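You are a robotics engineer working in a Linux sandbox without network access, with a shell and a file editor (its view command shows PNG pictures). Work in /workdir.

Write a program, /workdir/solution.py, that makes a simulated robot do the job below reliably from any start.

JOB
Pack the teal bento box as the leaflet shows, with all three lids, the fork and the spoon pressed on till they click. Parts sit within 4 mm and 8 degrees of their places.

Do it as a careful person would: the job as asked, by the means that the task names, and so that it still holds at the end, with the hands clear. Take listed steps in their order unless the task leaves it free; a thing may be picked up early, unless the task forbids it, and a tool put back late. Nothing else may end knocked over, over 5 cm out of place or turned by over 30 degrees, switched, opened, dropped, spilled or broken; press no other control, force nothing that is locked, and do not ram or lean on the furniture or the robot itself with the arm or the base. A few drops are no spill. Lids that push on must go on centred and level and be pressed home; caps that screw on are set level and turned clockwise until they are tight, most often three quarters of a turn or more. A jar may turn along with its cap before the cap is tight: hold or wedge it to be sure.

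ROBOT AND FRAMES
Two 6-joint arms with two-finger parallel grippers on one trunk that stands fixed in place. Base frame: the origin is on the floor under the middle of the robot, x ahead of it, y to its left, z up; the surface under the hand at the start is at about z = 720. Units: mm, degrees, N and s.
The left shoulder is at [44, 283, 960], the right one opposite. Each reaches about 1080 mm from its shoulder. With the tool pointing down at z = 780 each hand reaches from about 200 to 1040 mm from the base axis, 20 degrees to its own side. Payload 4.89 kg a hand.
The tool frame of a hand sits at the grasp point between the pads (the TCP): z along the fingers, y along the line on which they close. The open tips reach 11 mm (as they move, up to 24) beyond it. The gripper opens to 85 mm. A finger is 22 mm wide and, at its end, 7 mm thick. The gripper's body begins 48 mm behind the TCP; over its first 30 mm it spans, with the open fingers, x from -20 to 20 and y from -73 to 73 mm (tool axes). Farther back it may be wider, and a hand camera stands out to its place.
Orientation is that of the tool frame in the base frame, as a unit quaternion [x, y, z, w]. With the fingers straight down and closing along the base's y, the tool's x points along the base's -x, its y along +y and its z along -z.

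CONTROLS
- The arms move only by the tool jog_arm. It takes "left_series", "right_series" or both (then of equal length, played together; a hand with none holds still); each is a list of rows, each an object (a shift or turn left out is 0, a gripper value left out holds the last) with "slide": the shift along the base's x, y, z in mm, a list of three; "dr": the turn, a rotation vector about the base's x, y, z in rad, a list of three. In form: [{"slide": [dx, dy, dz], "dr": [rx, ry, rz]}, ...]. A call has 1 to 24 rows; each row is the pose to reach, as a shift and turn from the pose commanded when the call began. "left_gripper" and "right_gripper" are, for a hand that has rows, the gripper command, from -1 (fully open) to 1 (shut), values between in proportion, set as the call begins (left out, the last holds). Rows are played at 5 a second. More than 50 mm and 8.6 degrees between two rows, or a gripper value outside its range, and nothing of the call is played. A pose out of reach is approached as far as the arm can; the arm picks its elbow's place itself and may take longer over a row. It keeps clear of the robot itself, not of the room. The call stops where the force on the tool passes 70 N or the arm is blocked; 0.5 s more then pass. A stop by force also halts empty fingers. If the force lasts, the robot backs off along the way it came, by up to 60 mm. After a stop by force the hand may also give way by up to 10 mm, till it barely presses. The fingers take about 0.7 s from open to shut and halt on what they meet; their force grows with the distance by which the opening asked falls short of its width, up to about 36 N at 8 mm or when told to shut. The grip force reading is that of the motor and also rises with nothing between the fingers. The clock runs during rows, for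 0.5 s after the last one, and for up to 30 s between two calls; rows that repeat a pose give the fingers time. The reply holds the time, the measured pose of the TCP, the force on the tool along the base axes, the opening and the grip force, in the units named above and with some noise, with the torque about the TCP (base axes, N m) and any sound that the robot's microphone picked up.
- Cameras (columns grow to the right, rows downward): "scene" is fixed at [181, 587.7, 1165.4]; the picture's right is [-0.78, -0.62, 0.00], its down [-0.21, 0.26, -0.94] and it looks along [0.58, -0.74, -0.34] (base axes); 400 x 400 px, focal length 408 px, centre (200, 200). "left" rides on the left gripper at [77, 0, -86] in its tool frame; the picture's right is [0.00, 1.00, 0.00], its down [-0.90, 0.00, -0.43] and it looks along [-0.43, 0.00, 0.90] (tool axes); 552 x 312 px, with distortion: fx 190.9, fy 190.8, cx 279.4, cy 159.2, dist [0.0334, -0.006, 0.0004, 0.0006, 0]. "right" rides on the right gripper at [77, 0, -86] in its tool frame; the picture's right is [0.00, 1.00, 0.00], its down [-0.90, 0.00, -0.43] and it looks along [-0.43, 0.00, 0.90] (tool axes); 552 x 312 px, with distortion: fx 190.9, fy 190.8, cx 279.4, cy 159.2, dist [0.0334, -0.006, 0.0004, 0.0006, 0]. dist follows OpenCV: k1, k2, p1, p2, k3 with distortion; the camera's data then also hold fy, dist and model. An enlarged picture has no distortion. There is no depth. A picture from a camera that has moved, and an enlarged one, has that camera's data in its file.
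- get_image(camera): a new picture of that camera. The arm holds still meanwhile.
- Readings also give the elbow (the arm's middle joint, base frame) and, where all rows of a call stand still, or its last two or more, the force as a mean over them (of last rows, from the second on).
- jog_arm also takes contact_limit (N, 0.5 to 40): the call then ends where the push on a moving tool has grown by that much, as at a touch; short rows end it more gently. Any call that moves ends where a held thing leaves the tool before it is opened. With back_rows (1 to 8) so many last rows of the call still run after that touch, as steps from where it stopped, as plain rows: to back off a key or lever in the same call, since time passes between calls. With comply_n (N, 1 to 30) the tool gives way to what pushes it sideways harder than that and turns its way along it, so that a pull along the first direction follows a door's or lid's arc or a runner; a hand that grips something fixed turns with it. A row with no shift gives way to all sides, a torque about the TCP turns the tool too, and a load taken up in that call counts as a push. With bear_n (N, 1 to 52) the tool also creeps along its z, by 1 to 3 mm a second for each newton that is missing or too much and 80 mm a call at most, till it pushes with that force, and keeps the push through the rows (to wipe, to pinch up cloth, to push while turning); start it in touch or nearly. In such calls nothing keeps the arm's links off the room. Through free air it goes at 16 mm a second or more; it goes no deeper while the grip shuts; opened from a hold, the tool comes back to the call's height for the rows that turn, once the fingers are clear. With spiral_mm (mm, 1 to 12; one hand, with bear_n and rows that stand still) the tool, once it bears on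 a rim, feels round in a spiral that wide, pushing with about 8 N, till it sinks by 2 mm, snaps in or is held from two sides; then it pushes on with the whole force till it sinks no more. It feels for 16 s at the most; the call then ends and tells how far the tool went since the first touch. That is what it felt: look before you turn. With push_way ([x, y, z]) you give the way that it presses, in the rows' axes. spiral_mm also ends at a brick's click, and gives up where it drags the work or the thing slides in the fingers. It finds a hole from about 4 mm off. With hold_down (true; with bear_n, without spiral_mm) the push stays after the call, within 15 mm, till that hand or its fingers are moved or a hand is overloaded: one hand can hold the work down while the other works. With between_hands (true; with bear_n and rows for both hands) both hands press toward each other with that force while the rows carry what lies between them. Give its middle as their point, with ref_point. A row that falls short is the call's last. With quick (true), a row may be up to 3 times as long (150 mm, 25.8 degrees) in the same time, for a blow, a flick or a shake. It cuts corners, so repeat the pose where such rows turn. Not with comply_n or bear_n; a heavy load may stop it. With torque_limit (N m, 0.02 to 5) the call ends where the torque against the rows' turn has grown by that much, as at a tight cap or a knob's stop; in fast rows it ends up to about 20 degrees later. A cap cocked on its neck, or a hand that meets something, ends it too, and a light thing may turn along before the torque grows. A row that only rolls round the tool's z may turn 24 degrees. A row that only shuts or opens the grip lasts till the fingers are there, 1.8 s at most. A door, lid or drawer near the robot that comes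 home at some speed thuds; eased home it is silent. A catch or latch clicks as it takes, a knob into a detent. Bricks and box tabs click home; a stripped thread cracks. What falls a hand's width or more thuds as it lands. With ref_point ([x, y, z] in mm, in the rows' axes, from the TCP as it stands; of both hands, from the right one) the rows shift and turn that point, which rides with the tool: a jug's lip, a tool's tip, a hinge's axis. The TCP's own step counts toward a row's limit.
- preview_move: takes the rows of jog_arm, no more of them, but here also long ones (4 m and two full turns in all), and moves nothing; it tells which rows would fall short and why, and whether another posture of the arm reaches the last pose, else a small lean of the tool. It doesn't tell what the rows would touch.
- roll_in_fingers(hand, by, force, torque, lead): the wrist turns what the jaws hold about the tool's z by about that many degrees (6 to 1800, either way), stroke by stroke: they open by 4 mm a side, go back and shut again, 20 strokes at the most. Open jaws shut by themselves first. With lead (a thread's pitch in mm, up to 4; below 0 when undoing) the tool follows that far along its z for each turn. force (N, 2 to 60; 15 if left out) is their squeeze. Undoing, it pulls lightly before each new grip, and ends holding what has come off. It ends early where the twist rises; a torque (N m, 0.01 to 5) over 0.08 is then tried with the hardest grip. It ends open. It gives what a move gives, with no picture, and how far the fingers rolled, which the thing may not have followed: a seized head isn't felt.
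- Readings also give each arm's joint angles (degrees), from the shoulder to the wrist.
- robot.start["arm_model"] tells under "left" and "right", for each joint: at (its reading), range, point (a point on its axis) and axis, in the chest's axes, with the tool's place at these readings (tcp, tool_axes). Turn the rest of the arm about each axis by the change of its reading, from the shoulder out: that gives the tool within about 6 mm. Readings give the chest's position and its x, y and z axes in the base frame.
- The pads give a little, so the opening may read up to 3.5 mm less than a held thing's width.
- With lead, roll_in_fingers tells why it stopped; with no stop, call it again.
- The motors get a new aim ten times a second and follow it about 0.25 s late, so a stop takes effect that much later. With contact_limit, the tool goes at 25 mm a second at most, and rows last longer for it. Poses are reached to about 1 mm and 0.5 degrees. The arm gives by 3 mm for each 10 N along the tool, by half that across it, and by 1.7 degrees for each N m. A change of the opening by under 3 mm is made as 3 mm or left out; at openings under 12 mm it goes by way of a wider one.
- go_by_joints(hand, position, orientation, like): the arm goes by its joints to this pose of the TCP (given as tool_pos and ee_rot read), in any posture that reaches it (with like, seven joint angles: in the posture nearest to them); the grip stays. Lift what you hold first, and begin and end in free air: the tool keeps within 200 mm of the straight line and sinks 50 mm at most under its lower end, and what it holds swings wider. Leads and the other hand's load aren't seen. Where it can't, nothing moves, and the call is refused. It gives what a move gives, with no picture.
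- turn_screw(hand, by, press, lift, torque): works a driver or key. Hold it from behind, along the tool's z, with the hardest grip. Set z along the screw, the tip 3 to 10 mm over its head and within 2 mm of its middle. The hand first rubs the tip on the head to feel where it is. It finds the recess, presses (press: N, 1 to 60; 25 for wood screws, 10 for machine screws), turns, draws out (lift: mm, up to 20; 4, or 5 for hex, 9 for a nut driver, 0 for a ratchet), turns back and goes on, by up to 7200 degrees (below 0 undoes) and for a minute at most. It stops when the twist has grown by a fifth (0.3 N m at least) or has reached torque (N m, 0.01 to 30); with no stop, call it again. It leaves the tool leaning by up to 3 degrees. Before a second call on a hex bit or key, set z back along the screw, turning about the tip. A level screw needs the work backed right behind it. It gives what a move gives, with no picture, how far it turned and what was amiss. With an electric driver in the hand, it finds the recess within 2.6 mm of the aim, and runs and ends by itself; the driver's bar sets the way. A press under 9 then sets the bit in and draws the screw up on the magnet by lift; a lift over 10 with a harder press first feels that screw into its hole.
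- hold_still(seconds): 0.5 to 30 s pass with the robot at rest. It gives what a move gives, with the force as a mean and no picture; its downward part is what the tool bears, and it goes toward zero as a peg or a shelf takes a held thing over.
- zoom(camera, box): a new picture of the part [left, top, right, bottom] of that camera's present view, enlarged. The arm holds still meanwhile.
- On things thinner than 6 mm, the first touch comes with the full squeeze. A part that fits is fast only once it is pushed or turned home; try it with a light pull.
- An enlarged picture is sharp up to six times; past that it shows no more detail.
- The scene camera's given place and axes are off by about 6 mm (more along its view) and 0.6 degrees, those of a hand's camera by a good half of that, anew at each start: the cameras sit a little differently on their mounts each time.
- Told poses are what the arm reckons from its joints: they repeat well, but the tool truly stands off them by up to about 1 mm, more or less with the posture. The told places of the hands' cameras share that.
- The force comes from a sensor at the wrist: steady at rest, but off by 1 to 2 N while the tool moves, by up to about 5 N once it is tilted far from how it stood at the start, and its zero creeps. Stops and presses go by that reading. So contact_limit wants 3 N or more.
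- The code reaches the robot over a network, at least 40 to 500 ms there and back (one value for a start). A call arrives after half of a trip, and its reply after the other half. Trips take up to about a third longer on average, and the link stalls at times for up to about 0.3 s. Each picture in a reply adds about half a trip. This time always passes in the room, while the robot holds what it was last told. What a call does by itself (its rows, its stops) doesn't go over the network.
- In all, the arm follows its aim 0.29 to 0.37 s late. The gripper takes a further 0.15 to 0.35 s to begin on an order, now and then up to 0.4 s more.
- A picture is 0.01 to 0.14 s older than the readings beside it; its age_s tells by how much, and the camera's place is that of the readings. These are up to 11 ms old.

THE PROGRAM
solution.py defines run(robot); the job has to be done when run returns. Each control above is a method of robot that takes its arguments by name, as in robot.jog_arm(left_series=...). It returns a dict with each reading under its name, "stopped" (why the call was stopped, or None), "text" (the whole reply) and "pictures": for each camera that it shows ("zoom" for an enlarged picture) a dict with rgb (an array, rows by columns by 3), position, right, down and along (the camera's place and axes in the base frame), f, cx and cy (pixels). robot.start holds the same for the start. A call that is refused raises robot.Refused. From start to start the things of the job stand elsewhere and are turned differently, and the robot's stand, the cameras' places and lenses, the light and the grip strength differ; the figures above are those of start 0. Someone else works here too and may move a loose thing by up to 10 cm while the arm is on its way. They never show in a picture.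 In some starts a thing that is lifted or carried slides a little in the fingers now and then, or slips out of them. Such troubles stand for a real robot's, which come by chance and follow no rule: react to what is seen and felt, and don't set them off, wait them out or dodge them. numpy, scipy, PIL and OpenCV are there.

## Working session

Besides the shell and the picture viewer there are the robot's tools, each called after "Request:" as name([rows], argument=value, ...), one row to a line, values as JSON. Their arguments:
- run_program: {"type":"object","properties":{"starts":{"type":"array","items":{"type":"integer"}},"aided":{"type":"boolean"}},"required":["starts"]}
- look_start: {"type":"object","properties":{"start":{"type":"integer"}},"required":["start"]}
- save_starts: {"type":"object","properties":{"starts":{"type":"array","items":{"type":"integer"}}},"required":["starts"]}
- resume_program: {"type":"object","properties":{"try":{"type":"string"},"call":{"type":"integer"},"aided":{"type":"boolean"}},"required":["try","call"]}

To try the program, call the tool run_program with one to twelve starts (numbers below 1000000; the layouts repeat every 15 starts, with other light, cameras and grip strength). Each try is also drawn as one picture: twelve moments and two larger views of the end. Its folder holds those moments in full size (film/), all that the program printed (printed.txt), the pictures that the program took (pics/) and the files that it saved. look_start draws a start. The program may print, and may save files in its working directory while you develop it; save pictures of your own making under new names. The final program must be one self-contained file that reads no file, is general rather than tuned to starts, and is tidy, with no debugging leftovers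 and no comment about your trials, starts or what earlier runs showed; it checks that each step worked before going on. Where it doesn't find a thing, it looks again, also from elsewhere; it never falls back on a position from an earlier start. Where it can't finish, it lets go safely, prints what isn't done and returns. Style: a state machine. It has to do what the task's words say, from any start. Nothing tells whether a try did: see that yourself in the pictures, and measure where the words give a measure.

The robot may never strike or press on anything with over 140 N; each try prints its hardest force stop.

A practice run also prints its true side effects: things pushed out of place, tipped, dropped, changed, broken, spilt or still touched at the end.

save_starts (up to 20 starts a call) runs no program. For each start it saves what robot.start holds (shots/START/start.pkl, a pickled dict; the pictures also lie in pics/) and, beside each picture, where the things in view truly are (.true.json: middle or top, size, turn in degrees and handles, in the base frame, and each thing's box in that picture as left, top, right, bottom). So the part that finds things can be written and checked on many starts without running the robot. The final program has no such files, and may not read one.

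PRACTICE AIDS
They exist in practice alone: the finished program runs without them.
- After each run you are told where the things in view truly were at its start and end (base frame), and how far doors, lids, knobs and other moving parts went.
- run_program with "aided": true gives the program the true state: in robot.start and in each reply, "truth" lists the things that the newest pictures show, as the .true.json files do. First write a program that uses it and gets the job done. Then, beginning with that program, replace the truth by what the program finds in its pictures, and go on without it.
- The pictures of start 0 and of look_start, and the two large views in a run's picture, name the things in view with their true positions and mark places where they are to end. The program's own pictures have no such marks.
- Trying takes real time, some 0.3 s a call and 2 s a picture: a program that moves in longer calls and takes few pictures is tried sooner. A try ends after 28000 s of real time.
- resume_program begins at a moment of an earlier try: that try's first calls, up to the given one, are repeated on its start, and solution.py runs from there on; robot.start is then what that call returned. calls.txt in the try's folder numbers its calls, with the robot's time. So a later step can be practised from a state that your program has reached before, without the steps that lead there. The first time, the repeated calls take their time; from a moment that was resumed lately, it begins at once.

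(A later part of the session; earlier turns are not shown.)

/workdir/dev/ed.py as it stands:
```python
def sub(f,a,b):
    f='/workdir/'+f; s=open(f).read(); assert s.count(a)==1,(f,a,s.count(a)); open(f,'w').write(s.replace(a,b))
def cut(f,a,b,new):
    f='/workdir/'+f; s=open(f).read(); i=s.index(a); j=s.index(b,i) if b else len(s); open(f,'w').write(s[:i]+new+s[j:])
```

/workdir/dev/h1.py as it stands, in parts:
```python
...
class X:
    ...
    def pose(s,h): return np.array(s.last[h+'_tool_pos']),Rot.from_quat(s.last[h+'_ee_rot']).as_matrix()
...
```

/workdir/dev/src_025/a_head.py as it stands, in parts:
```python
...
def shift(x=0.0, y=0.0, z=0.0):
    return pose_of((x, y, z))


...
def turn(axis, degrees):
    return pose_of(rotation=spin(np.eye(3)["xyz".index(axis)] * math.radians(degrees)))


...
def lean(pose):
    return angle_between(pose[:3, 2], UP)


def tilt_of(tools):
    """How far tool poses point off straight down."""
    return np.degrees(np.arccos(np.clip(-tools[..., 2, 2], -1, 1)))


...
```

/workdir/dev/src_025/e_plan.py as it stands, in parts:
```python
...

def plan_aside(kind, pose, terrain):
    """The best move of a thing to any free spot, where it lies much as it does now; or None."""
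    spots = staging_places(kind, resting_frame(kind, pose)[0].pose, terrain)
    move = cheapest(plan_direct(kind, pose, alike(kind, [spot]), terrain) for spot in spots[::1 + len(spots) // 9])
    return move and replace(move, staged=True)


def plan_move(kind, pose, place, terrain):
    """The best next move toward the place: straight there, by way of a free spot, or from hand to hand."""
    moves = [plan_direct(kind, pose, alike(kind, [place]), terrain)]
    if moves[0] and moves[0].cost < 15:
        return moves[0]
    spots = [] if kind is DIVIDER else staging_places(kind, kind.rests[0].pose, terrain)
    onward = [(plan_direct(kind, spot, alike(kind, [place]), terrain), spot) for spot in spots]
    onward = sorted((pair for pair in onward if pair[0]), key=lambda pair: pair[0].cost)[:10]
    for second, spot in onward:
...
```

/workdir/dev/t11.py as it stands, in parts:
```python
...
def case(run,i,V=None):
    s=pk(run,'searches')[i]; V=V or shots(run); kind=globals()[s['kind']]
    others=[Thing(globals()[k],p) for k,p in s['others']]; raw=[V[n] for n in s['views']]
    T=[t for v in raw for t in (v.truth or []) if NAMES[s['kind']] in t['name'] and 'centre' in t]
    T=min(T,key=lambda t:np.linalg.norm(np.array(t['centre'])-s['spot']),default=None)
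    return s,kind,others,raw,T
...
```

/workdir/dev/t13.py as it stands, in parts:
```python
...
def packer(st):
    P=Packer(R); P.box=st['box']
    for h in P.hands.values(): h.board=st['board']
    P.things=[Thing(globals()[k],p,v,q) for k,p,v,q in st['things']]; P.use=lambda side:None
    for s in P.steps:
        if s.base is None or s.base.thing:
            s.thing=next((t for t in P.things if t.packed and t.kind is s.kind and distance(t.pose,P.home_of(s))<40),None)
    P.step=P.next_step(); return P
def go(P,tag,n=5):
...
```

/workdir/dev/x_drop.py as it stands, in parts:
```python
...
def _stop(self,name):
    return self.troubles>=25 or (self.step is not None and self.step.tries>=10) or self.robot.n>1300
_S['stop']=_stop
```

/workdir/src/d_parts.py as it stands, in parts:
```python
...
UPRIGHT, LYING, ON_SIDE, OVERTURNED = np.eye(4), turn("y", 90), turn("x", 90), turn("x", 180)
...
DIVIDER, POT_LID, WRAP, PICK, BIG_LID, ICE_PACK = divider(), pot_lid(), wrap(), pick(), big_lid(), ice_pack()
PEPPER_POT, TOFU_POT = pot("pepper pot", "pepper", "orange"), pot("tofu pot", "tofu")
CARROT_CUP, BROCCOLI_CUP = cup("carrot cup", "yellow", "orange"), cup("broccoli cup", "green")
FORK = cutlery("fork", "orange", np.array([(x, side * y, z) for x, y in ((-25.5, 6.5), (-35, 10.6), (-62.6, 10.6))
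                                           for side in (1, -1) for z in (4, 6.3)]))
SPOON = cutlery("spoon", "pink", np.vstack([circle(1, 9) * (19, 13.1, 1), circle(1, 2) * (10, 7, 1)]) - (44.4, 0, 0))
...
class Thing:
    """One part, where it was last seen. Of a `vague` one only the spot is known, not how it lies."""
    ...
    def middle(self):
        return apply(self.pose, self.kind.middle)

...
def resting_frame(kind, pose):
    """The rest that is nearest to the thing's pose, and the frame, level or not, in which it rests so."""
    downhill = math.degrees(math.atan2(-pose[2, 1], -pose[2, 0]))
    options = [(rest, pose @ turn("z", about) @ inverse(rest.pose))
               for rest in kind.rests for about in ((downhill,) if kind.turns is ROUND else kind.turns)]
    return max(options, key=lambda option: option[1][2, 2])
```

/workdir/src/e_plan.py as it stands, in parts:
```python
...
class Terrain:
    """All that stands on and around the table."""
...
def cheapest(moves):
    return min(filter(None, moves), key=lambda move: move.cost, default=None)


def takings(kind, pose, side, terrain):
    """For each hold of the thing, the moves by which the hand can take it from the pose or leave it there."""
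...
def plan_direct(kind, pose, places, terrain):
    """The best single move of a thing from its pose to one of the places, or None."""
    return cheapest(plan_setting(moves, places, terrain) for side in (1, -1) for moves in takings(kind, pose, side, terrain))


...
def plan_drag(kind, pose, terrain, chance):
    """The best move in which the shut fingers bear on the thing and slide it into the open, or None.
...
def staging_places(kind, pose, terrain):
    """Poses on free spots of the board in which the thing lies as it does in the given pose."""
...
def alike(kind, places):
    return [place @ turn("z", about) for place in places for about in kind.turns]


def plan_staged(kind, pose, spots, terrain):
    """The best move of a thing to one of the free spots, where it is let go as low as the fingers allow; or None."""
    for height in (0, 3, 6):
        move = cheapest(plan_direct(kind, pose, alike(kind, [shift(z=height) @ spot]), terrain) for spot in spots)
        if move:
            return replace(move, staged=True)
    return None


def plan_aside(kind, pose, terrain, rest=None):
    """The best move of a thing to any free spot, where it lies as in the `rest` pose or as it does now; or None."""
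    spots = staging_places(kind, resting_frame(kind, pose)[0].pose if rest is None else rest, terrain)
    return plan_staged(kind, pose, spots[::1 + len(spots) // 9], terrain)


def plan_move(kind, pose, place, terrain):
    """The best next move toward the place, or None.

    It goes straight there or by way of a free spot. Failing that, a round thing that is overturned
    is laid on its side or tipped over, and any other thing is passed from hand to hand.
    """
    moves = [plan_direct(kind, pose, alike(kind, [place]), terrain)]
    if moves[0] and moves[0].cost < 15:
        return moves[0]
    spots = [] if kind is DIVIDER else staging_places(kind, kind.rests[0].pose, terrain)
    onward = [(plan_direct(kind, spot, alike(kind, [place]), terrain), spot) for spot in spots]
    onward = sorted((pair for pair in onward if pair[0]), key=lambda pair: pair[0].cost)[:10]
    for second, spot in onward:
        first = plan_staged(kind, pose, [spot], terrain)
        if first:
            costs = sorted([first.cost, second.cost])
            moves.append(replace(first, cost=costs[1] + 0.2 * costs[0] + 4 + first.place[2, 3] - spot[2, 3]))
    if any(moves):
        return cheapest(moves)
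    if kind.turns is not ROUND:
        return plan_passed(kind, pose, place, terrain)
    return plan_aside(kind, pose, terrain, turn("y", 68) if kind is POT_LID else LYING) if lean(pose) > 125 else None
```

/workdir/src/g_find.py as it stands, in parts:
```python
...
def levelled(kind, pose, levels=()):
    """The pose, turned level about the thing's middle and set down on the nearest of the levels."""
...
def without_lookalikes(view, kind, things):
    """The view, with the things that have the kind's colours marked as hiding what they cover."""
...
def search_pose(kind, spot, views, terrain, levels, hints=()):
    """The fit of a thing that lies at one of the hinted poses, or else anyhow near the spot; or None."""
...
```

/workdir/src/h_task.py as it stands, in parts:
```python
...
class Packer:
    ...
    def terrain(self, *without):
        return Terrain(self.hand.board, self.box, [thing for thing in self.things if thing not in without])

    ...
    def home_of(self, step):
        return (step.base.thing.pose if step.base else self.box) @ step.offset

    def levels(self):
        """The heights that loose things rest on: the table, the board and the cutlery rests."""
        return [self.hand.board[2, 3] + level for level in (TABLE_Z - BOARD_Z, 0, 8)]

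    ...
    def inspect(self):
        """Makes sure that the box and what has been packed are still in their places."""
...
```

```bash
cd /workdir && sed -n 1,149p src/g_find.py; cat > /tmp/d1.py <<'E'
import sys; sys.path.insert(0,'/workdir/dev')
from t13 import *
for run in ('025_start210','025_start204','025_start211','025_start206'):
    print(run,[(i,s['kind'],s['call']) for i,s in enumerate(pk(run,'searches'))])
E
python /tmp/d1.py
```

```text
# ---------------------------------------------------------------------------------------------
# Finding the box and the parts
# ---------------------------------------------------------------------------------------------

def find_box(view):
    """The box's pose from one picture, or None."""
    teal = ((view.mask("teal") > 0.5) & (view.clear > 0)).astype(np.uint8)
    count, labels, stats, _ = cv2.connectedComponentsWithStats(teal)
    for label in 1 + np.argsort(-stats[1:count, cv2.CC_STAT_AREA])[:3]:
        points = view.on_level(np.argwhere(labels == label)[:, ::-1], BOARD_Z + RIM / 2)
        middle, _, angle = cv2.minAreaRect(points[:, :2].astype(np.float32))
        starts = [shift(*middle, BOARD_Z) @ turn("z", (about + 90) % 180 - 90) for about in (angle, angle + 90)]
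        best = max((fit(BOX, start, [view], (30, 30, 8, 0, 0, 10), 25) for start in starts), key=lambda one: one.match)
        if best.match > 0.55 and best.shown > 0.6:
            return shift(z=BOARD_Z - best.pose[2, 3]) @ best.pose
    return None


def calibrate(views, box):
    """Fits the camera's mount and the box's pose to pictures of the box and the hand's own pads."""
    def errors(values):
        for view in views + pad_views:
            view.set_mount(values[:7])
        pose = nudged(box, values[7:])
        return np.concatenate([edge_errors(edges, pose, view) for edges, view in zip(on_box, views)]
                              + [edge_errors(edges, view.tool, view) for edges, view in zip(on_pads, pad_views)])

    spread = np.array([4, 4, 4, 0.01, 0.01, 0.01, 0.004, 15, 15, 0.3, 1e-6, 1e-6, 0.03])
    values, pad_views = np.zeros(13), [copy(view) for view in views]
    for reach in (12, 9, 6, 4, 3, 2, 1.5, 1.2):
        on_box, on_pads = [], []
        for view, pad_view in zip(views, pad_views):
            bodies = finger_bodies(view.width)
            for one, hiding, margin in ((view, bodies, reach / 2), (pad_view, bodies[2:], 1.0)):
                one.set_mount(values[:7])
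                one.clear = np.ones_like(one.clear)
                for body in hiding:
                    one.hide(apply(one.tool, body), margin)
            on_box.append(find_edges(BOX, nudged(box, values[7:]), view, reach))
            on_pads.append(find_edges(Outline(DARK, bodies[:2], shade=1), view.tool, pad_view, reach * 0.7))
        values = solve(errors, values, spread, reach / 2)
    seen = sum(edges["seen"] for edges in on_box + on_pads)
    return values[:7], Fit(nudged(box, values[7:]), np.sum(np.abs(errors(values)) < 0.8) / max(seen, 1), 1.0)


def plainest(*fits):
    """The first of the fits that matches about as well as any."""
    best = max(one.match for one in fits)
    return next(one for one in fits if one.match >= best - 0.05 - 0.3 * (1 - best))


def levelled(kind, pose, levels=()):
    """The pose, turned level about the thing's middle and set down on the nearest of the levels."""
    frame = resting_frame(kind, pose)[1]
    middle = apply(inverse(frame) @ pose, kind.middle)
    flat = shift(*apply(pose, kind.middle)) @ turn("z", heading(frame)) @ shift(*-middle)
    flat[2, 3] = min(levels, key=lambda level: abs(level - flat[2, 3]), default=flat[2, 3])
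    return flat @ inverse(frame) @ pose


def measure(kind, pose, views, terrain, levels, reach=8.0):
    """Fits a thing near the pose: flat on one of the levels, unless it plainly lies otherwise."""
    def fit_from(start, reach, rise, tilt):
        return fit(kind.outline, start, views, (reach, reach, rise, tilt, tilt, 10), reach, terrain)

    level = fit_from(levelled(kind, pose), reach, 4, 0)
    free = max(fit_from(level.pose, 2.4, 3, 10), fit_from(pose, 3, 3, 10), fit_from(pose, reach, reach, 10),
               key=lambda one: one.match)
    level = max(level, fit_from(levelled(kind, free.pose), 2.4, 3, 0), key=lambda one: one.match)
    possible = [one for one in (level, free) if apply(one.pose, kind.points)[:, 2].min() > min(levels) - 2.5]
    return plainest(fit_from(levelled(kind, level.pose, levels), 2.4, 0, 0), *possible)


def measure_held(kind, held, width, view, others):
    """Fits a thing between the pads, where it may have slid or even swung; poses are in the tool frame."""
    def fit_within(spread, reach):
        return fit(kind.outline, view.tool @ held @ shape, [view], spread, reach, axes=view.tool[:3, :3])

    view = without_lookalikes(view, kind, others)
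    squash = min((view.width + 1.2) / width, 1) if kind.give else 1
    shape = pose_of(rotation=held[:3, :3].T @ np.diag([1, squash, 1]) @ held[:3, :3])
    shape = shift(*kind.middle) @ shape @ shift(*-kind.middle)
    slides = [fit_within((3, 0.1, 3, 0, 0, 0), reach) for reach in (6, 12)]
    slid = plainest(fit_within((0.5, 0.1, 0.2, 0, 0, 0), 2), *(one for one in slides if one.match > 0.7))
    swung = plainest(*(fit_within((size, 0.3, size, 1, 2.5 * size, 1), reach) for size, reach in ((4, 4), (6, 9), (10, 18))))
    swing = math.degrees(np.linalg.norm(turn_between(slid.pose, swung.pose)))
    best = swung if swung.match > max(slid.match + 0.05 + 0.015 * min(swing, 16), 0.7) else slid
    return Fit(inverse(view.tool) @ best.pose @ np.linalg.inv(shape), best.match, best.shown)


def colour_share(kind, pose, views, terrain):
    """The share of the thing's visible inside that has its colours, in the view that shows most of them."""
    points = apply(pose, kind.filling)
    shares = [0.0]
    for view in views:
        pixels = view.project(points)
        seen = (view.sample(view.clear, pixels) > 0.99) & terrain.shows(points, view.eye)
        if seen.mean() > 0.3:
            shares.append(float(view.sample(view.mask(*kind.outline.colours), pixels)[seen].mean()))
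    return max(shares)


def believable(kind, found, views, terrain):
    """Whether a fit's outline lies on edges; a patchy one will do if the colour is right throughout."""
    return found.match >= max(0.35, 0.78 - 0.6 * colour_share(kind, found.pose, views, terrain))


def still_there(thing, views, terrain):
    """False if the views plainly show that the thing is no longer where it was."""
    points = apply(thing.pose, thing.kind.skin)
    if np.mean(terrain.height(points) > points[:, 2]) > 0.7:
        return True
    found = fit(thing.kind.outline, thing.pose, views, (2, 2, 0, 0, 0, 2), 3, terrain)
    return found.shown < 0.25 or (distance(found.pose, thing.pose) < 3 and believable(thing.kind, found, views, terrain))


def measure_box(box, views):
    """The pose of the open box, if the views show that it has been pushed; else the given pose."""
    found = fit(BOX, box, views, (8, 8, 0, 0, 0, 4), 8)
    if found.match < 0.6:
        others = [fit(BOX, start, views, (8, 8, 0, 0, 0, 4), 8) for start in map(find_box, views) if start is not None]
        found = max([found] + others, key=lambda one: one.match)
    pose = max((found.pose @ turn("z", about) for about in (0, 180)), key=lambda pose: pose[:3, 0] @ box[:3, 0])
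    moved = np.linalg.norm(apply(pose, BOX.bodies[0]) - apply(box, BOX.bodies[0]), axis=1).max()
    return shift(z=box[2, 3] - pose[2, 3]) @ pose if found.match > 0.55 and moved > 1.5 else box


def without_lookalikes(view, kind, things):
    """The view, with the things that have the kind's colours marked as hiding what they cover."""
    masked = copy(view)
    masked.clear = view.clear.copy()
    for thing in things:
        pixels = view.project(apply(thing.pose, thing.kind.skin))
        colour, clear = view.sample(view.mask(*kind.outline.colours), pixels), view.sample(view.clear, pixels)
        if (thing.kind is kind or colour @ clear > 0.4 * clear.sum()) and view.depth(thing.middle) > thing.kind.radius + 20:
            for body in thing.bodies():
                masked.hide(body, 1.5)
    return masked


class Likeness:
    """Rates many poses of a thing at once by how its colours fill the views around a spot."""

    WAYS = circle(1, 0, 12)[:, :2]

    def __init__(self, kind, spot, views, terrain):
        self.kind, self.corner = kind, spot[:2] - (kind.radius + 90)
025_start210 [(0, 'POT_LID', 176), (1, 'POT_LID', 233), (2, 'POT_LID', 261), (3, 'POT_LID', 293), (4, 'POT_LID', 327)]
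025_start204 [(0, 'TOFU_POT', 151), (1, 'POT_LID', 215), (2, 'POT_LID', 290), (3, 'POT_LID', 319), (4, 'POT_LID', 346), (5, 'WRAP', 444), (6, 'WRAP', 514), (7, 'PICK', 545), (8, 'PICK', 553), (9, 'PICK', 591), (10, 'WRAP', 639), (11, 'PICK', 647), (12, 'PICK', 700), (13, 'WRAP', 732)]
025_start211 [(0, 'DIVIDER', 85), (1, 'DIVIDER', 154)]
025_start206 [(0, 'DIVIDER', 108), (1, 'PEPPER_POT', 175), (2, 'TOFU_POT', 225), (3, 'WRAP', 401), (4, 'WRAP', 452), (5, 'WRAP', 479), (6, 'PICK', 565), (7, 'SPOON', 723), (8, 'SPOON', 760), (9, 'SPOON', 786), (10, 'SPOON', 815)]
```

```bash
cd /workdir && cat > /tmp/d1.py <<'E'
import sys; sys.path.insert(0,'/workdir/dev')
from t13 import *
def load(a):
    run,i=a.split(':'); run=run if '_' in run else '025_start'+run; s,kind,others,raw,T=case(run,int(i))
    st=[x for x in pk(run,'states') if x['call']<=s['call']][-1]; P=packer(dict(st,board=s['board'],box=s['box']))
    views=[without_lookalikes(v,kind,others) for v in raw]
    r=search_pose(kind,s['spot'],views,Terrain(s['board'],s['box'],others),s['levels'],s['hints'])
    P.things=[t for t in P.things if not t.vague and (t.kind is not kind or np.linalg.norm(t.middle-T['centre'])>15)]+[Thing(kind,r.pose)]; P.inspected=True
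    return P,T
if __name__=='__main__':
  P,T=load('210:1')
  print([(t.kind.name,t.middle.round(),round(lean(t.pose)),t.packed) for t in P.things if t.kind is POT_LID],P.step.name)
  go(P,'210',1)
  print([(t.kind.name,t.middle.round(),round(lean(t.pose)),t.packed) for t in P.things if t.kind is POT_LID],P.step.name)
  go(P,'210',1)
  print(P.thing.middle)
  th=P.things[-1]; t0=time.time()
  m=plan_move(POT_LID,th.pose,P.home_of(P.step),P.terrain(th)); print(m and (m.cost,m.staged,lean(m.place),m.place[:3,3],tilt_of(th.pose@m.grasp),tilt_of(m.place@m.grasp)),time.time()-t0)
E
python /tmp/d1.py; python dev/t13.py 211:1 204:12 204:8 204:7
```

```text
[('pot lid', array([622., -42., 733.]), 1, False), ('pot lid', array([ 832., -188.,  744.]), 180, False)] pepper pot
210 1s drag [-16.   9.] c1 t0
[('pot lid', array([622., -42., 733.]), 1, False), ('pot lid', array([ 816., -179.,  744.]), 180, False)] pepper pot
210 1s pot li staged(180) c3 w54 r14.0 t0/0
[785.45  61.83 734.45]
None 4.463877201080322
211:1 divider e1.4 lean 90/90 m0.96 0s divide PASS c14 w36 r12.3 t8/45 | OK
204:12 pick e4.6 lean 180/180 m0.55 1s pick staged(180) c8 w13 r3.2 t8/8 | survey
204:8 pick e0.5 lean 90/88 m0.99 23s pick c16 w13 r14.0 t48/42 | OK
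204:7 pick e0.8 lean 90/88 m0.99 11s pick staged(90) c16 w13 r14.0 t0/2 | pick c12 w13 r13.9 t56/34 | OK
```

```bash
cd /workdir && cat > /tmp/d2.py <<'E'
import sys; sys.path.insert(0,'/tmp')
from d1 import *
P,T=load('210:1')
P.things=P.things[:-1]
def fmt(m,pose): return m and '%s c%.0f lean%.0f z%.0f w%.0f t%.0f/%.0f'%('PASS' if m.onward else 'staged' if m.staged else 'direct',m.cost,lean(m.place),m.place[2,3],m.width,tilt_of(pose@m.grasp),tilt_of(m.place@m.grasp))
print(P.box[:3,3])
for name,kind,rest in (('pepper pot',PEPPER_POT,OVERTURNED),("pepper pot's lid",POT_LID,OVERTURNED),('carrot cup',CARROT_CUP,OVERTURNED),("back wrap's pick",PICK,OVERTURNED),('fork',FORK,OVERTURNED),('spoon',SPOON,OVERTURNED),('ice pack',ICE_PACK,ON_SIDE)):
    step=next(s for s in P.steps if s.name==name)
    def home(s): return (home(s.base) if s.base else P.box)@s.offset
    terrain=Terrain(P.hand.board,P.box,[t for t in P.things if not t.packed and t.kind is not kind])
    sp=staging_places(kind,rest,terrain)
    for pose in (sp[0],sp[len(sp)//2+1]):
        out=[];t0=time.time()
        for _ in range(4):
            m=plan_move(kind,pose,home(step)@shift(z=step.short),terrain); out.append(str(fmt(m,pose)))
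            if not m or not m.staged: break
            pose=levelled(kind,m.place if kind is not POT_LID or lean(m.place)>80 else shift(*m.place[:3,3]),P.levels())
        print(name,'%.0fs'%(time.time()-t0),' | '.join(out),flush=True)
E
python /tmp/d2.py
```

```text
[ 797.13 -179.39  729.7 ]
pepper pot 4s staged c11 lean90 z753 w43 t48/42 | direct c15 lean0 z734 w47 t48/42
pepper pot 7s staged c11 lean90 z753 w43 t48/42 | None
pepper pot's lid 5s None
pepper pot's lid 7s None
carrot cup 5s staged c11 lean90 z754 w47 t48/42 | staged c16 lean0 z730 w48 t48/42 | direct c3 lean0 z734 w48 t0/0
carrot cup 6s staged c11 lean90 z754 w47 t48/43 | None
back wrap's pick 11s None
back wrap's pick 14s None
fork 2s PASS c19 lean90 z813 w13 t32/58
fork 2s PASS c19 lean90 z792 w13 t32/58
spoon 2s PASS c19 lean90 z812 w13 t32/58
spoon 2s PASS c19 lean90 z793 w13 t32/58
ice pack 2s PASS c12 lean45 z778 w18 t8/45
ice pack 2s PASS c13 lean45 z776 w18 t8/46
```

```bash
cd /workdir && cat > /tmp/d3.py <<'E'
import sys; sys.path.insert(0,'/tmp')
from d1 import *
P,T=load('210:1')
P.things=P.things[:-1]
def fmt(m,pose): return m and '%s c%.0f lean%.0f z%.0f w%.0f t%.0f/%.0f'%('PASS' if m.onward else 'staged' if m.staged else 'direct',m.cost,lean(m.place),m.place[2,3],m.width,tilt_of(pose@m.grasp),tilt_of(m.place@m.grasp))
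for kind,leans in ((POT_LID,(68,74,80,90)),(PICK,(90,110))):
    terrain=Terrain(P.hand.board,P.box,[t for t in P.things if not t.packed and t.kind is not kind])
    sp=staging_places(kind,OVERTURNED,terrain)
    for pose in (sp[0],sp[3]):
        for side in(1,-1):
            for mv in takings(kind,pose,side,terrain): print(kind.name,side,sorted({int(round(tilt_of(pose@m.grasp))) for m in mv}))
        for l in leans:
            spots=staging_places(kind,turn('y',l),terrain); spots=spots[::1+len(spots)//9]
            for h in (0,6,12):
                m=cheapest(plan_direct(kind,pose,alike(kind,[shift(z=h)@s]),terrain) for s in spots)
                if m: break
            print('  ',l,h,fmt(m,pose))
        print(plan_drag(kind,pose,terrain,np.random.default_rng(0)) is not None)
E
python /tmp/d3.py
```

```text
pot lid 1 [0, 8, 16, 24, 32, 40, 48]
pot lid -1 [0, 8, 16, 24, 32, 40, 48, 56]
   68 12 direct c16 lean68 z766 w54 t56/56
   74 0 direct c15 lean74 z755 w54 t48/58
   80 0 direct c13 lean80 z756 w54 t48/52
   90 0 direct c11 lean90 z756 w54 t48/42
True
pot lid 1 [0, 8, 16, 24, 32, 40, 48, 56]
pot lid -1 [16, 24, 32, 40, 48, 56]
   68 12 direct c17 lean68 z766 w54 t56/56
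   74 0 direct c15 lean74 z755 w54 t48/58
   80 0 direct c13 lean80 z756 w54 t48/52
   90 0 direct c11 lean90 z756 w54 t48/42
True
pick 1 [0, 8, 16, 24, 32, 40, 48]
pick -1 [0, 8, 16, 24, 32, 40, 48, 56]
   90 12 direct c11 lean90 z748 w13 t48/42
   110 6 direct c8 lean110 z753 w13 t32/38
True
pick 1 [0, 8, 16, 24, 32, 40, 48, 56]
pick -1 [8, 16, 24, 32, 40, 48, 56]
   90 12 direct c11 lean90 z748 w13 t48/42
   110 6 direct c8 lean110 z753 w13 t32/38
True
```

```bash
cd /workdir && python - <<'E'
import sys; sys.path.insert(0,'/workdir/dev')
from ed import *
import inspect, ed; print(inspect.getsource(ed))
E
```

```text
def sub(f,a,b):
    f='/workdir/'+f; s=open(f).read(); assert s.count(a)==1,(f,a,s.count(a)); open(f,'w').write(s.replace(a,b))
def cut(f,a,b,new):
    f='/workdir/'+f; s=open(f).read(); i=s.index(a); j=s.index(b,i) if b else len(s); open(f,'w').write(s[:i]+new+s[j:])
```

```bash
cd /workdir && python - <<'E'
import sys; sys.path.insert(0,'/workdir/dev')
from ed import *
sub('src/e_plan.py','for height in (0, 3, 6):','for height in (0, 3, 6, 11):')
cut('src/e_plan.py','def plan_aside','def plan_move','''def plan_aside(kind, pose, terrain):
    """The best move of a thing to any free spot, where it lies as it does now; or None."""
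    spots = staging_places(kind, resting_frame(kind, pose)[0].pose, terrain)
    return plan_staged(kind, pose, spots[::1 + len(spots) // 9], terrain)


def plan_tipped(kind, pose, terrain):
    """The best move that lays a round thing down so that it topples or can be stood up from there; or None."""
    topples = {POT_LID: 72, PICK: 115}
    spots = (spot for spot in staging_places(kind, turn("y", topples.get(kind, 90)), terrain)[::-1] if kind in topples
             or plan_direct(kind, spot, alike(kind, [shift(*spot[:2, 3], terrain.board[2, 3])]), terrain))
    return plan_staged(kind, pose, list(spots), terrain)


''')
sub('src/e_plan.py','''    return plan_aside(kind, pose, terrain, turn("y", 68) if kind is POT_LID else LYING) if lean(pose) > 125 else None''',
'''    return plan_tipped(kind, pose, terrain) if lean(pose) > (125 if kind is PICK else 45) else None''')
sub('src/e_plan.py','''    It goes straight there or by way of a free spot. Failing that, a round thing that is overturned
    is laid on its side or tipped over, and any other thing is passed from hand to hand.''','''    It goes straight there or by way of a free spot. Failing that, a round thing that is not upright
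    is tipped, and any other thing is passed from hand to hand.''')
sub('src/e_plan.py','''    spots = (spot for spot in staging_places(kind, turn("y", topples.get(kind, 90)), terrain)[::-1] if kind in topples
             or plan_direct(kind, spot, alike(kind, [shift(*spot[:2, 3], terrain.board[2, 3])]), terrain))
    return plan_staged(kind, pose, list(spots), terrain)''','''    spots = [spot for spot in staging_places(kind, turn("y", topples.get(kind, 90)), terrain) if kind in topples
             or plan_direct(kind, spot, alike(kind, [shift(*spot[:2, 3], terrain.board[2, 3])]), terrain)]
    return plan_staged(kind, pose, spots[::1 + len(spots) // 12], terrain)''')
E
dev/build.sh dev/x_drop.py; python /tmp/d2.py
```

```text
2295 solution.py
[ 797.13 -179.39  729.7 ]
pepper pot 5s staged c11 lean90 z753 w43 t48/43 | direct c14 lean0 z734 w47 t48/42
pepper pot 8s staged c11 lean90 z753 w43 t48/42 | direct c15 lean0 z734 w47 t40/50
pepper pot's lid 5s staged c15 lean72 z755 w54 t56/52 | direct c9 lean0 z756 w54 t8/8
pepper pot's lid 5s staged c17 lean72 z755 w54 t48/60 | direct c9 lean0 z756 w54 t8/8
carrot cup 7s staged c11 lean90 z754 w47 t48/42 | staged c16 lean0 z730 w48 t48/42 | direct c3 lean0 z734 w48 t0/0
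carrot cup 7s staged c11 lean90 z754 w47 t48/42 | staged c16 lean0 z730 w48 t40/50 | direct c3 lean0 z734 w48 t0/0
back wrap's pick 9s staged c28 lean90 z747 w13 t48/42 | direct c11 lean0 z746 w13 t48/42
back wrap's pick 11s staged c28 lean90 z747 w13 t48/42 | direct c11 lean0 z746 w13 t48/42
fork 2s PASS c19 lean90 z813 w13 t32/58
fork 2s PASS c19 lean90 z792 w13 t32/58
spoon 2s PASS c19 lean90 z812 w13 t32/58
spoon 2s PASS c19 lean90 z793 w13 t32/58
ice pack 3s PASS c12 lean45 z778 w18 t8/45
ice pack 3s PASS c13 lean45 z776 w18 t8/46
```

```bash
cd /workdir && python - <<'E'
import sys; sys.path.insert(0,'/workdir/dev')
from ed import *
sub('src/e_plan.py','''    """The best move that lays a round thing down so that it topples or can be stood up from there; or None."""
    topples = {POT_LID: 72, PICK: 115}
    spots = [spot for spot in staging_places(kind, turn("y", topples.get(kind, 90)), terrain) if kind in topples
             or plan_direct(kind, spot, alike(kind, [shift(*spot[:2, 3], terrain.board[2, 3])]), terrain)]''','''    """The best move that lays a round thing where it can be stood up, or a lid so that it topples upright; or None."""
    spots = [spot for spot in staging_places(kind, turn("y", 72) if kind is POT_LID else LYING, terrain) if kind is POT_LID
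             or plan_direct(kind, spot, alike(kind, [shift(*spot[:2, 3], terrain.board[2, 3])]), terrain)]''')
sub('dev/x_drop.py','self.step.tries>=10','self.step.tries>=14')
E
dev/build.sh dev/x_drop.py; cat dev/t1.py | head -30; timeout 500 python dev/t1.py 0 3 6 9 13 2>&1 | cut -c1-330; cat dev/dbg.py | head -90
```

```text
2294 solution.py
import sys,json,time; sys.path.insert(0,'/workdir/dev')
from lib import *
NAMES={'divider':DIVIDER,'tofu':TOFU_POT,'pepper':PEPPER_POT,'pot lid':POT_LID,'carrot':CARROT_CUP,'broccoli':BROCCOLI_CUP,'wrap':WRAP,'pick':PICK,'bento lid':BIG_LID,'ice':ICE_PACK,'fork':FORK,'spoon':SPOON}
def layout(s):
    T={}
    for f in glob.glob(f'shots/{s}/pics/*.true.json'):
        d=json.load(open(f)); d=d if isinstance(d,list) else d.get('things',d)
        for t in d: T[(t['name'],tuple(t.get('centre',t.get('top',()))))]=t
    th=[]
    for t in T.values():
        k=[v for n,v in NAMES.items() if n in t['name']]
        if not k or 'pusher' in t['name']: continue
        k=k[0]; c=np.array(t['centre']); y=t['yaw']
        if k is DIVIDER: R=turn('z',y+90)
        elif k is PICK: R=turn('z',y-90)@turn('y',90)
        elif k is BIG_LID: R=turn('z',y+180)
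        elif k in(FORK,SPOON): R=turn('z',y+180)
        else: R=turn('z',y)
        p=shift(*c)@R@shift(*-k.middle)
        if k is not PICK and t['tilt']>2: p[2,3]=729
        if k is PICK: p[2,3]=(735.35 if c[2]>730 else 726.35)
        elif k not in (FORK,SPOON): p[2,3]=729 if p[2,3]>724 else 720
        th.append(Thing(k,p))
    f=[t for t in th if t.kind is FORK]
    d=[t for t in th if t.kind is DIVIDER]
    B=shift(f[0].middle[0]+100,f[0].middle[1]+276,729) if f else shift(d[0].middle[0]-20,min(t.middle[1] for t in d)-360,729)
    return B,th
if __name__=='__main__':
  for s in map(int,sys.argv[1:]):
    B,th=layout(s); L=B@shift(z=42.7)@turn('z',90)
0 [ 797. -180.] 46s divid:R5/24/14.0 divid:L4/16/14.0 peppe:R7/16/4.2 tofu :L11/16/2.3 pot l:R9/0/2.3 pot l:R10/0/2.3 carro:R5/0/4.2 brocc:R6/0/4.2 wrap:R4/0/6.6 wrap:R4/0/6.6 pick:L20s/0/14.0 pick:R21s/0/14.0 big l:R3/0/14.0 ice p:R9/8/5.0 fork:R6/8/4.5 spoon:R6/8/4.1
3 [797. -80.] 43s divid:L3/8/14.0 divid:L3/0/14.0 peppe:L7/16/4.2 tofu :L9/16/4.2 pot l:R9/0/2.3 pot l:R8/0/2.3 carro:R6/8/3.4 brocc:L5/0/4.2 wrap:L4/0/6.6 wrap:R4/0/6.6 pick:L16/34/14.0 pick:R16/34/14.0 big l:R3/0/14.0 ice p:R5/0/5.0 fork:R6/8/4.5 spoon:R6/8/4.1
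6 [ 897. -180.] 26s divid:R13/32/11.2 divid:L9/32/14.0 peppe:R5/0/4.7 tofu :R5/0/4.7 pot l:R9/0/2.3 pot l:L16s/32/14.0 carro:R7/8/3.4 brocc:R9/16/2.9 wrap:R6/8/6.1 wrap:R5/8/6.1 pick:R16/34/14.0 pick:R23s/1/14.0 big l:R3/0/14.0 ice p:R8/8/5.0 fork:R6/8/4.5 spoon:R6/8/4.1
9 [897. -30.] 41s divid:L5/24/14.0 divid:L4/16/14.0 peppe:L12/32/3.5 tofu :L11/16/2.3 pot l:R12/16/1.8 pot l:L13s/0/14.0 carro:L10/24/2.8 brocc:L8/8/2.6 wrap:L7/16/3.8 wrap:L4/0/6.4 pick:L20s/0/14.0 pick:R20s/0/14.0 big l:R10s/8/14.0 ice p:R17/32/5.0 fork:R6/8/4.5 spoon:R6/0/4.1
13 [ 797. -130.] 37s divid:L4/16/14.0 divid:L3/8/14.0 peppe:R8/24/3.7 tofu :L8/8/3.2 pot l:R9/0/2.3 pot l:R8/0/2.3 carro:R5/0/4.2 brocc:L6/0/4.2 wrap:R4/8/6.1 wrap:L4/0/6.4 pick:L20s/0/14.0 pick:L29s/2/14.0 big l:R3/0/14.0 ice p:R5/0/5.0 fork:R6/8/4.5 spoon:R6/8/4.1


# ---- development only ----
import pickle as _pk, re as _re, time as _time
_shots=[]; _fits=[]; _log=open('log.txt','w'); _S={}
def _p(*a):
    print('%4d'%_S['r'].n,*a,file=_log,flush=True)
_picture=Hand.picture
class _Spy:
    def __init__(s,r): s._r=r; s.start=r.start; s.Refused=r.Refused; s.last=r.start; s.n=0; s.truth={}; _S['r']=s
    def __getattr__(s,k):
        f=getattr(s._r,k)
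        def g(**kw):
            s.last=r=f(**kw); s.n+=1
            if k=='zoom' and 'heard' in r['text']: _p('   ZOOM heard',[l for l in r['text'].split('\n') if 'heard' in l])
            if k!='zoom':
                h='left' if 'left_series' in kw else 'right'
                extra=[l for l in r['text'].split('\n') if l and not _re.match(r'(t:|left_|right_|chest|truth|\w+ joints allow)',l)]
                if extra or 'contact_limit' in kw or 'bear_n' in kw or (_S.get('state') in ('grasp','release','hand_over') and len(kw.get(h+'_series',()))==4):
                    _p('    ',h[0],{a:b for a,b in kw.items() if 'series' not in a and 'gripper' not in a},np.array(r[h+'_tool_pos']),'F',np.array(r[h+'_contact_force']),'w',r[h+'_grip_width'],r[h+'_grasp_force'],_re.sub(r'\(\w+ hand\)|; the commanded pose is now the measured one|the force on the tool changed by as much as was asked|: ; the commanded pose now lies.*got|; the commanded pose now lies.*got','',' | '.join(extra))[:300])
            return r
        return g
def _pic(self,*b):
    v=_picture(self,*b); p=dict(self.robot.last['pictures']['zoom'])
    p['jpg']=cv2.imencode('.png',np.asarray(p.pop('rgb')))[1]
    v.no=len(_shots)
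    _shots.append(dict(p=p,pos=v.tool[:3,3].copy(),mount=self.mount.copy(),white=self.white,w=self.width,hand=self.name,call=self.robot.n,truth=self.robot.last.get('truth'),state=_S.get('state')))
    return v
Hand.picture=_pic
_kinds={k:v for k,v in list(globals().items()) if isinstance(v,Kind)}
def _oname(o): return next((k for k,v in _kinds.items() if v.outline is o),'BOX')
def _desc(a,b):
    return '%s rot %s'%(b[:3,3]-a[:3,3],np.degrees(turn_between(a,b)))
_fit=fit
def fit(outline,pose,views,spread,reach,*a,**k):
    r=_fit(outline,pose,views,spread,reach,*a,**k)
    if _S.get('state') not in ('survey','seek_box') or (outline is BOX and _S.get('state')=='survey'):
        _fits.append(dict(kind=_oname(outline),start=pose,pose=r.pose,views=[v.no for v in views],match=r.match,state=_S.get('state'),step=_S.get('step')))
        if _S.get('deep',0)==0: _p('     fit#%d'%(len(_fits)-1),_oname(outline),[v.no for v in views],'m %.2f sh %.2f'%(r.match,r.shown),r.pose[:3,3],'lean %.1f'%lean(r.pose),'d',_desc(pose,r.pose))
    return r
def _quiet(name):
    f=globals()[name]
    def g(*a,**k):
        n=len(_fits); _S['deep']=1
        try: r=f(*a,**k)
        finally: _S['deep']=0
        F=_fits[n:]; i=next((j for j,x in enumerate(F) if x['match']==r.match and (name!='measure' or x['pose'] is r.pose)),0)
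        if F and not _S.get('mute'): _p('     fit#%d'%(n+i),name,F[i]['views'],'m',' '.join(('*' if j==i else '')+'%.0f'%(100*x['match']) for j,x in enumerate(F)),'sh %.2f'%r.shown,F[i]['pose'][:3,3],'lean %.1f'%lean(F[i]['pose']),'d',_desc(a[1] if name=='measure' else F[0]['start'],F[i]['pose']))
        return r
    globals()[name]=g
_quiet('measure'); _quiet('measure_held')
def _mute(name):
    f=globals()[name]
    def g(*a,**k):
        _S['deep']=1
        try: return f(*a,**k)
        finally: _S['deep']=0
    globals()[name]=g
_mute('measure_box'); _mute('still_there')
_search=search_pose; _searches=[]
def _kn(kind): return next(k for k,v in _kinds.items() if v is kind)
def search_pose(kind,spot,views,terrain,levels,hints):
    P=_S['packer']; _searches.append(dict(kind=_kn(kind),spot=spot,views=[v.no for v in views],board=P.hand.board,box=P.box,levels=levels,call=P.robot.n,hints=hints,
        others=[(_kn(t.kind),t.pose) for t in P.things if t is not P.thing and not t.vague]))
    _S['mute']=1
    try: r=_search(kind,spot,views,terrain,levels,hints)
    finally: _S['mute']=0
    _p('     search#%d'%(len(_searches)-1),[v.no for v in views],r and 'm %.2f fit#%d'%(r.match,next(i for i,f in enumerate(_fits) if f['pose'] is r.pose)))
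    return r
_bel=believable
def believable(kind,found,views,terrain):
    r=_bel(kind,found,views,terrain); s=colour_share(kind,found.pose,views,terrain)
    if not r or s<0.5 or found.match<0.55: _p('     believable',kind.name,r,'m %.2f share %.2f'%(found.match,s))
    return r
_states=[]
def _wrap(name):
    f=getattr(Packer,name)
    def g(self):
        _S['state']=name; _S['packer']=self; _S['step']=self.step.name if self.step else ''; t=_time.process_time()
        if name not in('choose','judge','plan'): _p(name)
        if name in('choose','survey'): _states.append(dict(call=self.robot.n,name=name,board=self.hand.board,box=self.box,shot=len(_shots),things=[(_kn(t.kind),t.pose,t.vague,t.packed) for t in self.things]))
        try: nxt=f(self)
        except Exception as e:
            _p('  !!',repr(e)); raise
        finally:
            if _time.process_time()-t>4: _p('  cpu %.0fs'%(_time.process_time()-t))
        if name in('plan','make_room') and nxt in(self.sight,self.grasp):
            m=self.move; _p('=====',self.step.name,'try',self.step.tries,'LR'[m.side<0],'cost %.1f'%m.cost,'staged'*m.staged,('PASS w%.0f%s'%(m.onward.width,'s'*m.onward.staged) if m.onward else ''),'w',m.width,'room %.1f'%m.room,'tilt %.0f %.0f'%(lean(self.thing.pose@m.grasp@DOWN),lean(m.place@m.grasp@DOWN)),self.thing.middle)
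        if name=='survey': _p('  found',[(t.kind.name[:6],*t.middle.round().astype(int).tolist()) for t in self.things if not t.packed and (t.vague or self.surveys==1)])
        if name=='calibrate_cameras':
```

```bash
cd /workdir && cp -r src dev/src_026; cat dev/audit.py
```

```text
import sys,re,glob
for d in sorted(glob.glob('/workdir/runs/%s_*'%sys.argv[1])):
    L=open(d+'/log.txt').read().split('\n'); out=[]; step=None; snaps={}; tries={}; worst=(0,'')
    for l in L:
        m=re.search(r'===== (.*) try (\d+)',l)
        if m: step=m[1]; tries[step]=tries.get(step,0)+1
        if 'heard' in l and ('snap' in l or 'click' in l): snaps[step]=snaps.get(step,0)+len(re.findall('snap|click',l))
        if '!!' in l: out.append(l.split()[0]+':'+re.sub(r".*Blocked\(.|.\)$|the |stopped in row \d+ |; the comm.*|\(\w+ hand\): ",'',l).replace('did not enter its seat','miss').replace('held thing left tool','DROP')[:32])
        m=re.search(r'judged (.*) \[(.*)\] True',l)
        if m:
            e=[float(x) for x in m[2].split()]
            if max(e[0],abs(e[1]),e[2]/2)>2.4: out.append(l.split()[0]+':judged %s %s'%(m[1],e))
    n=lambda w:sum(1 for l in L if re.match(r' *\d+ %s$'%w,l))
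    print(d.split('start')[-1],L[-2].split()[0],'snaps',''.join(str(snaps.pop(k,0)) for k in("pepper pot's lid","tofu pot's lid",'big lid','fork','spoon')),snaps or '','sv%d ex%d in%d ho%d mr%d pa%d'%tuple(map(n,('survey','examine','inspect','hand_over','make_room','put_aside'))),{k:v for k,v in tries.items() if v>1+('pick' in k)} or '',' | '.join(out))
```

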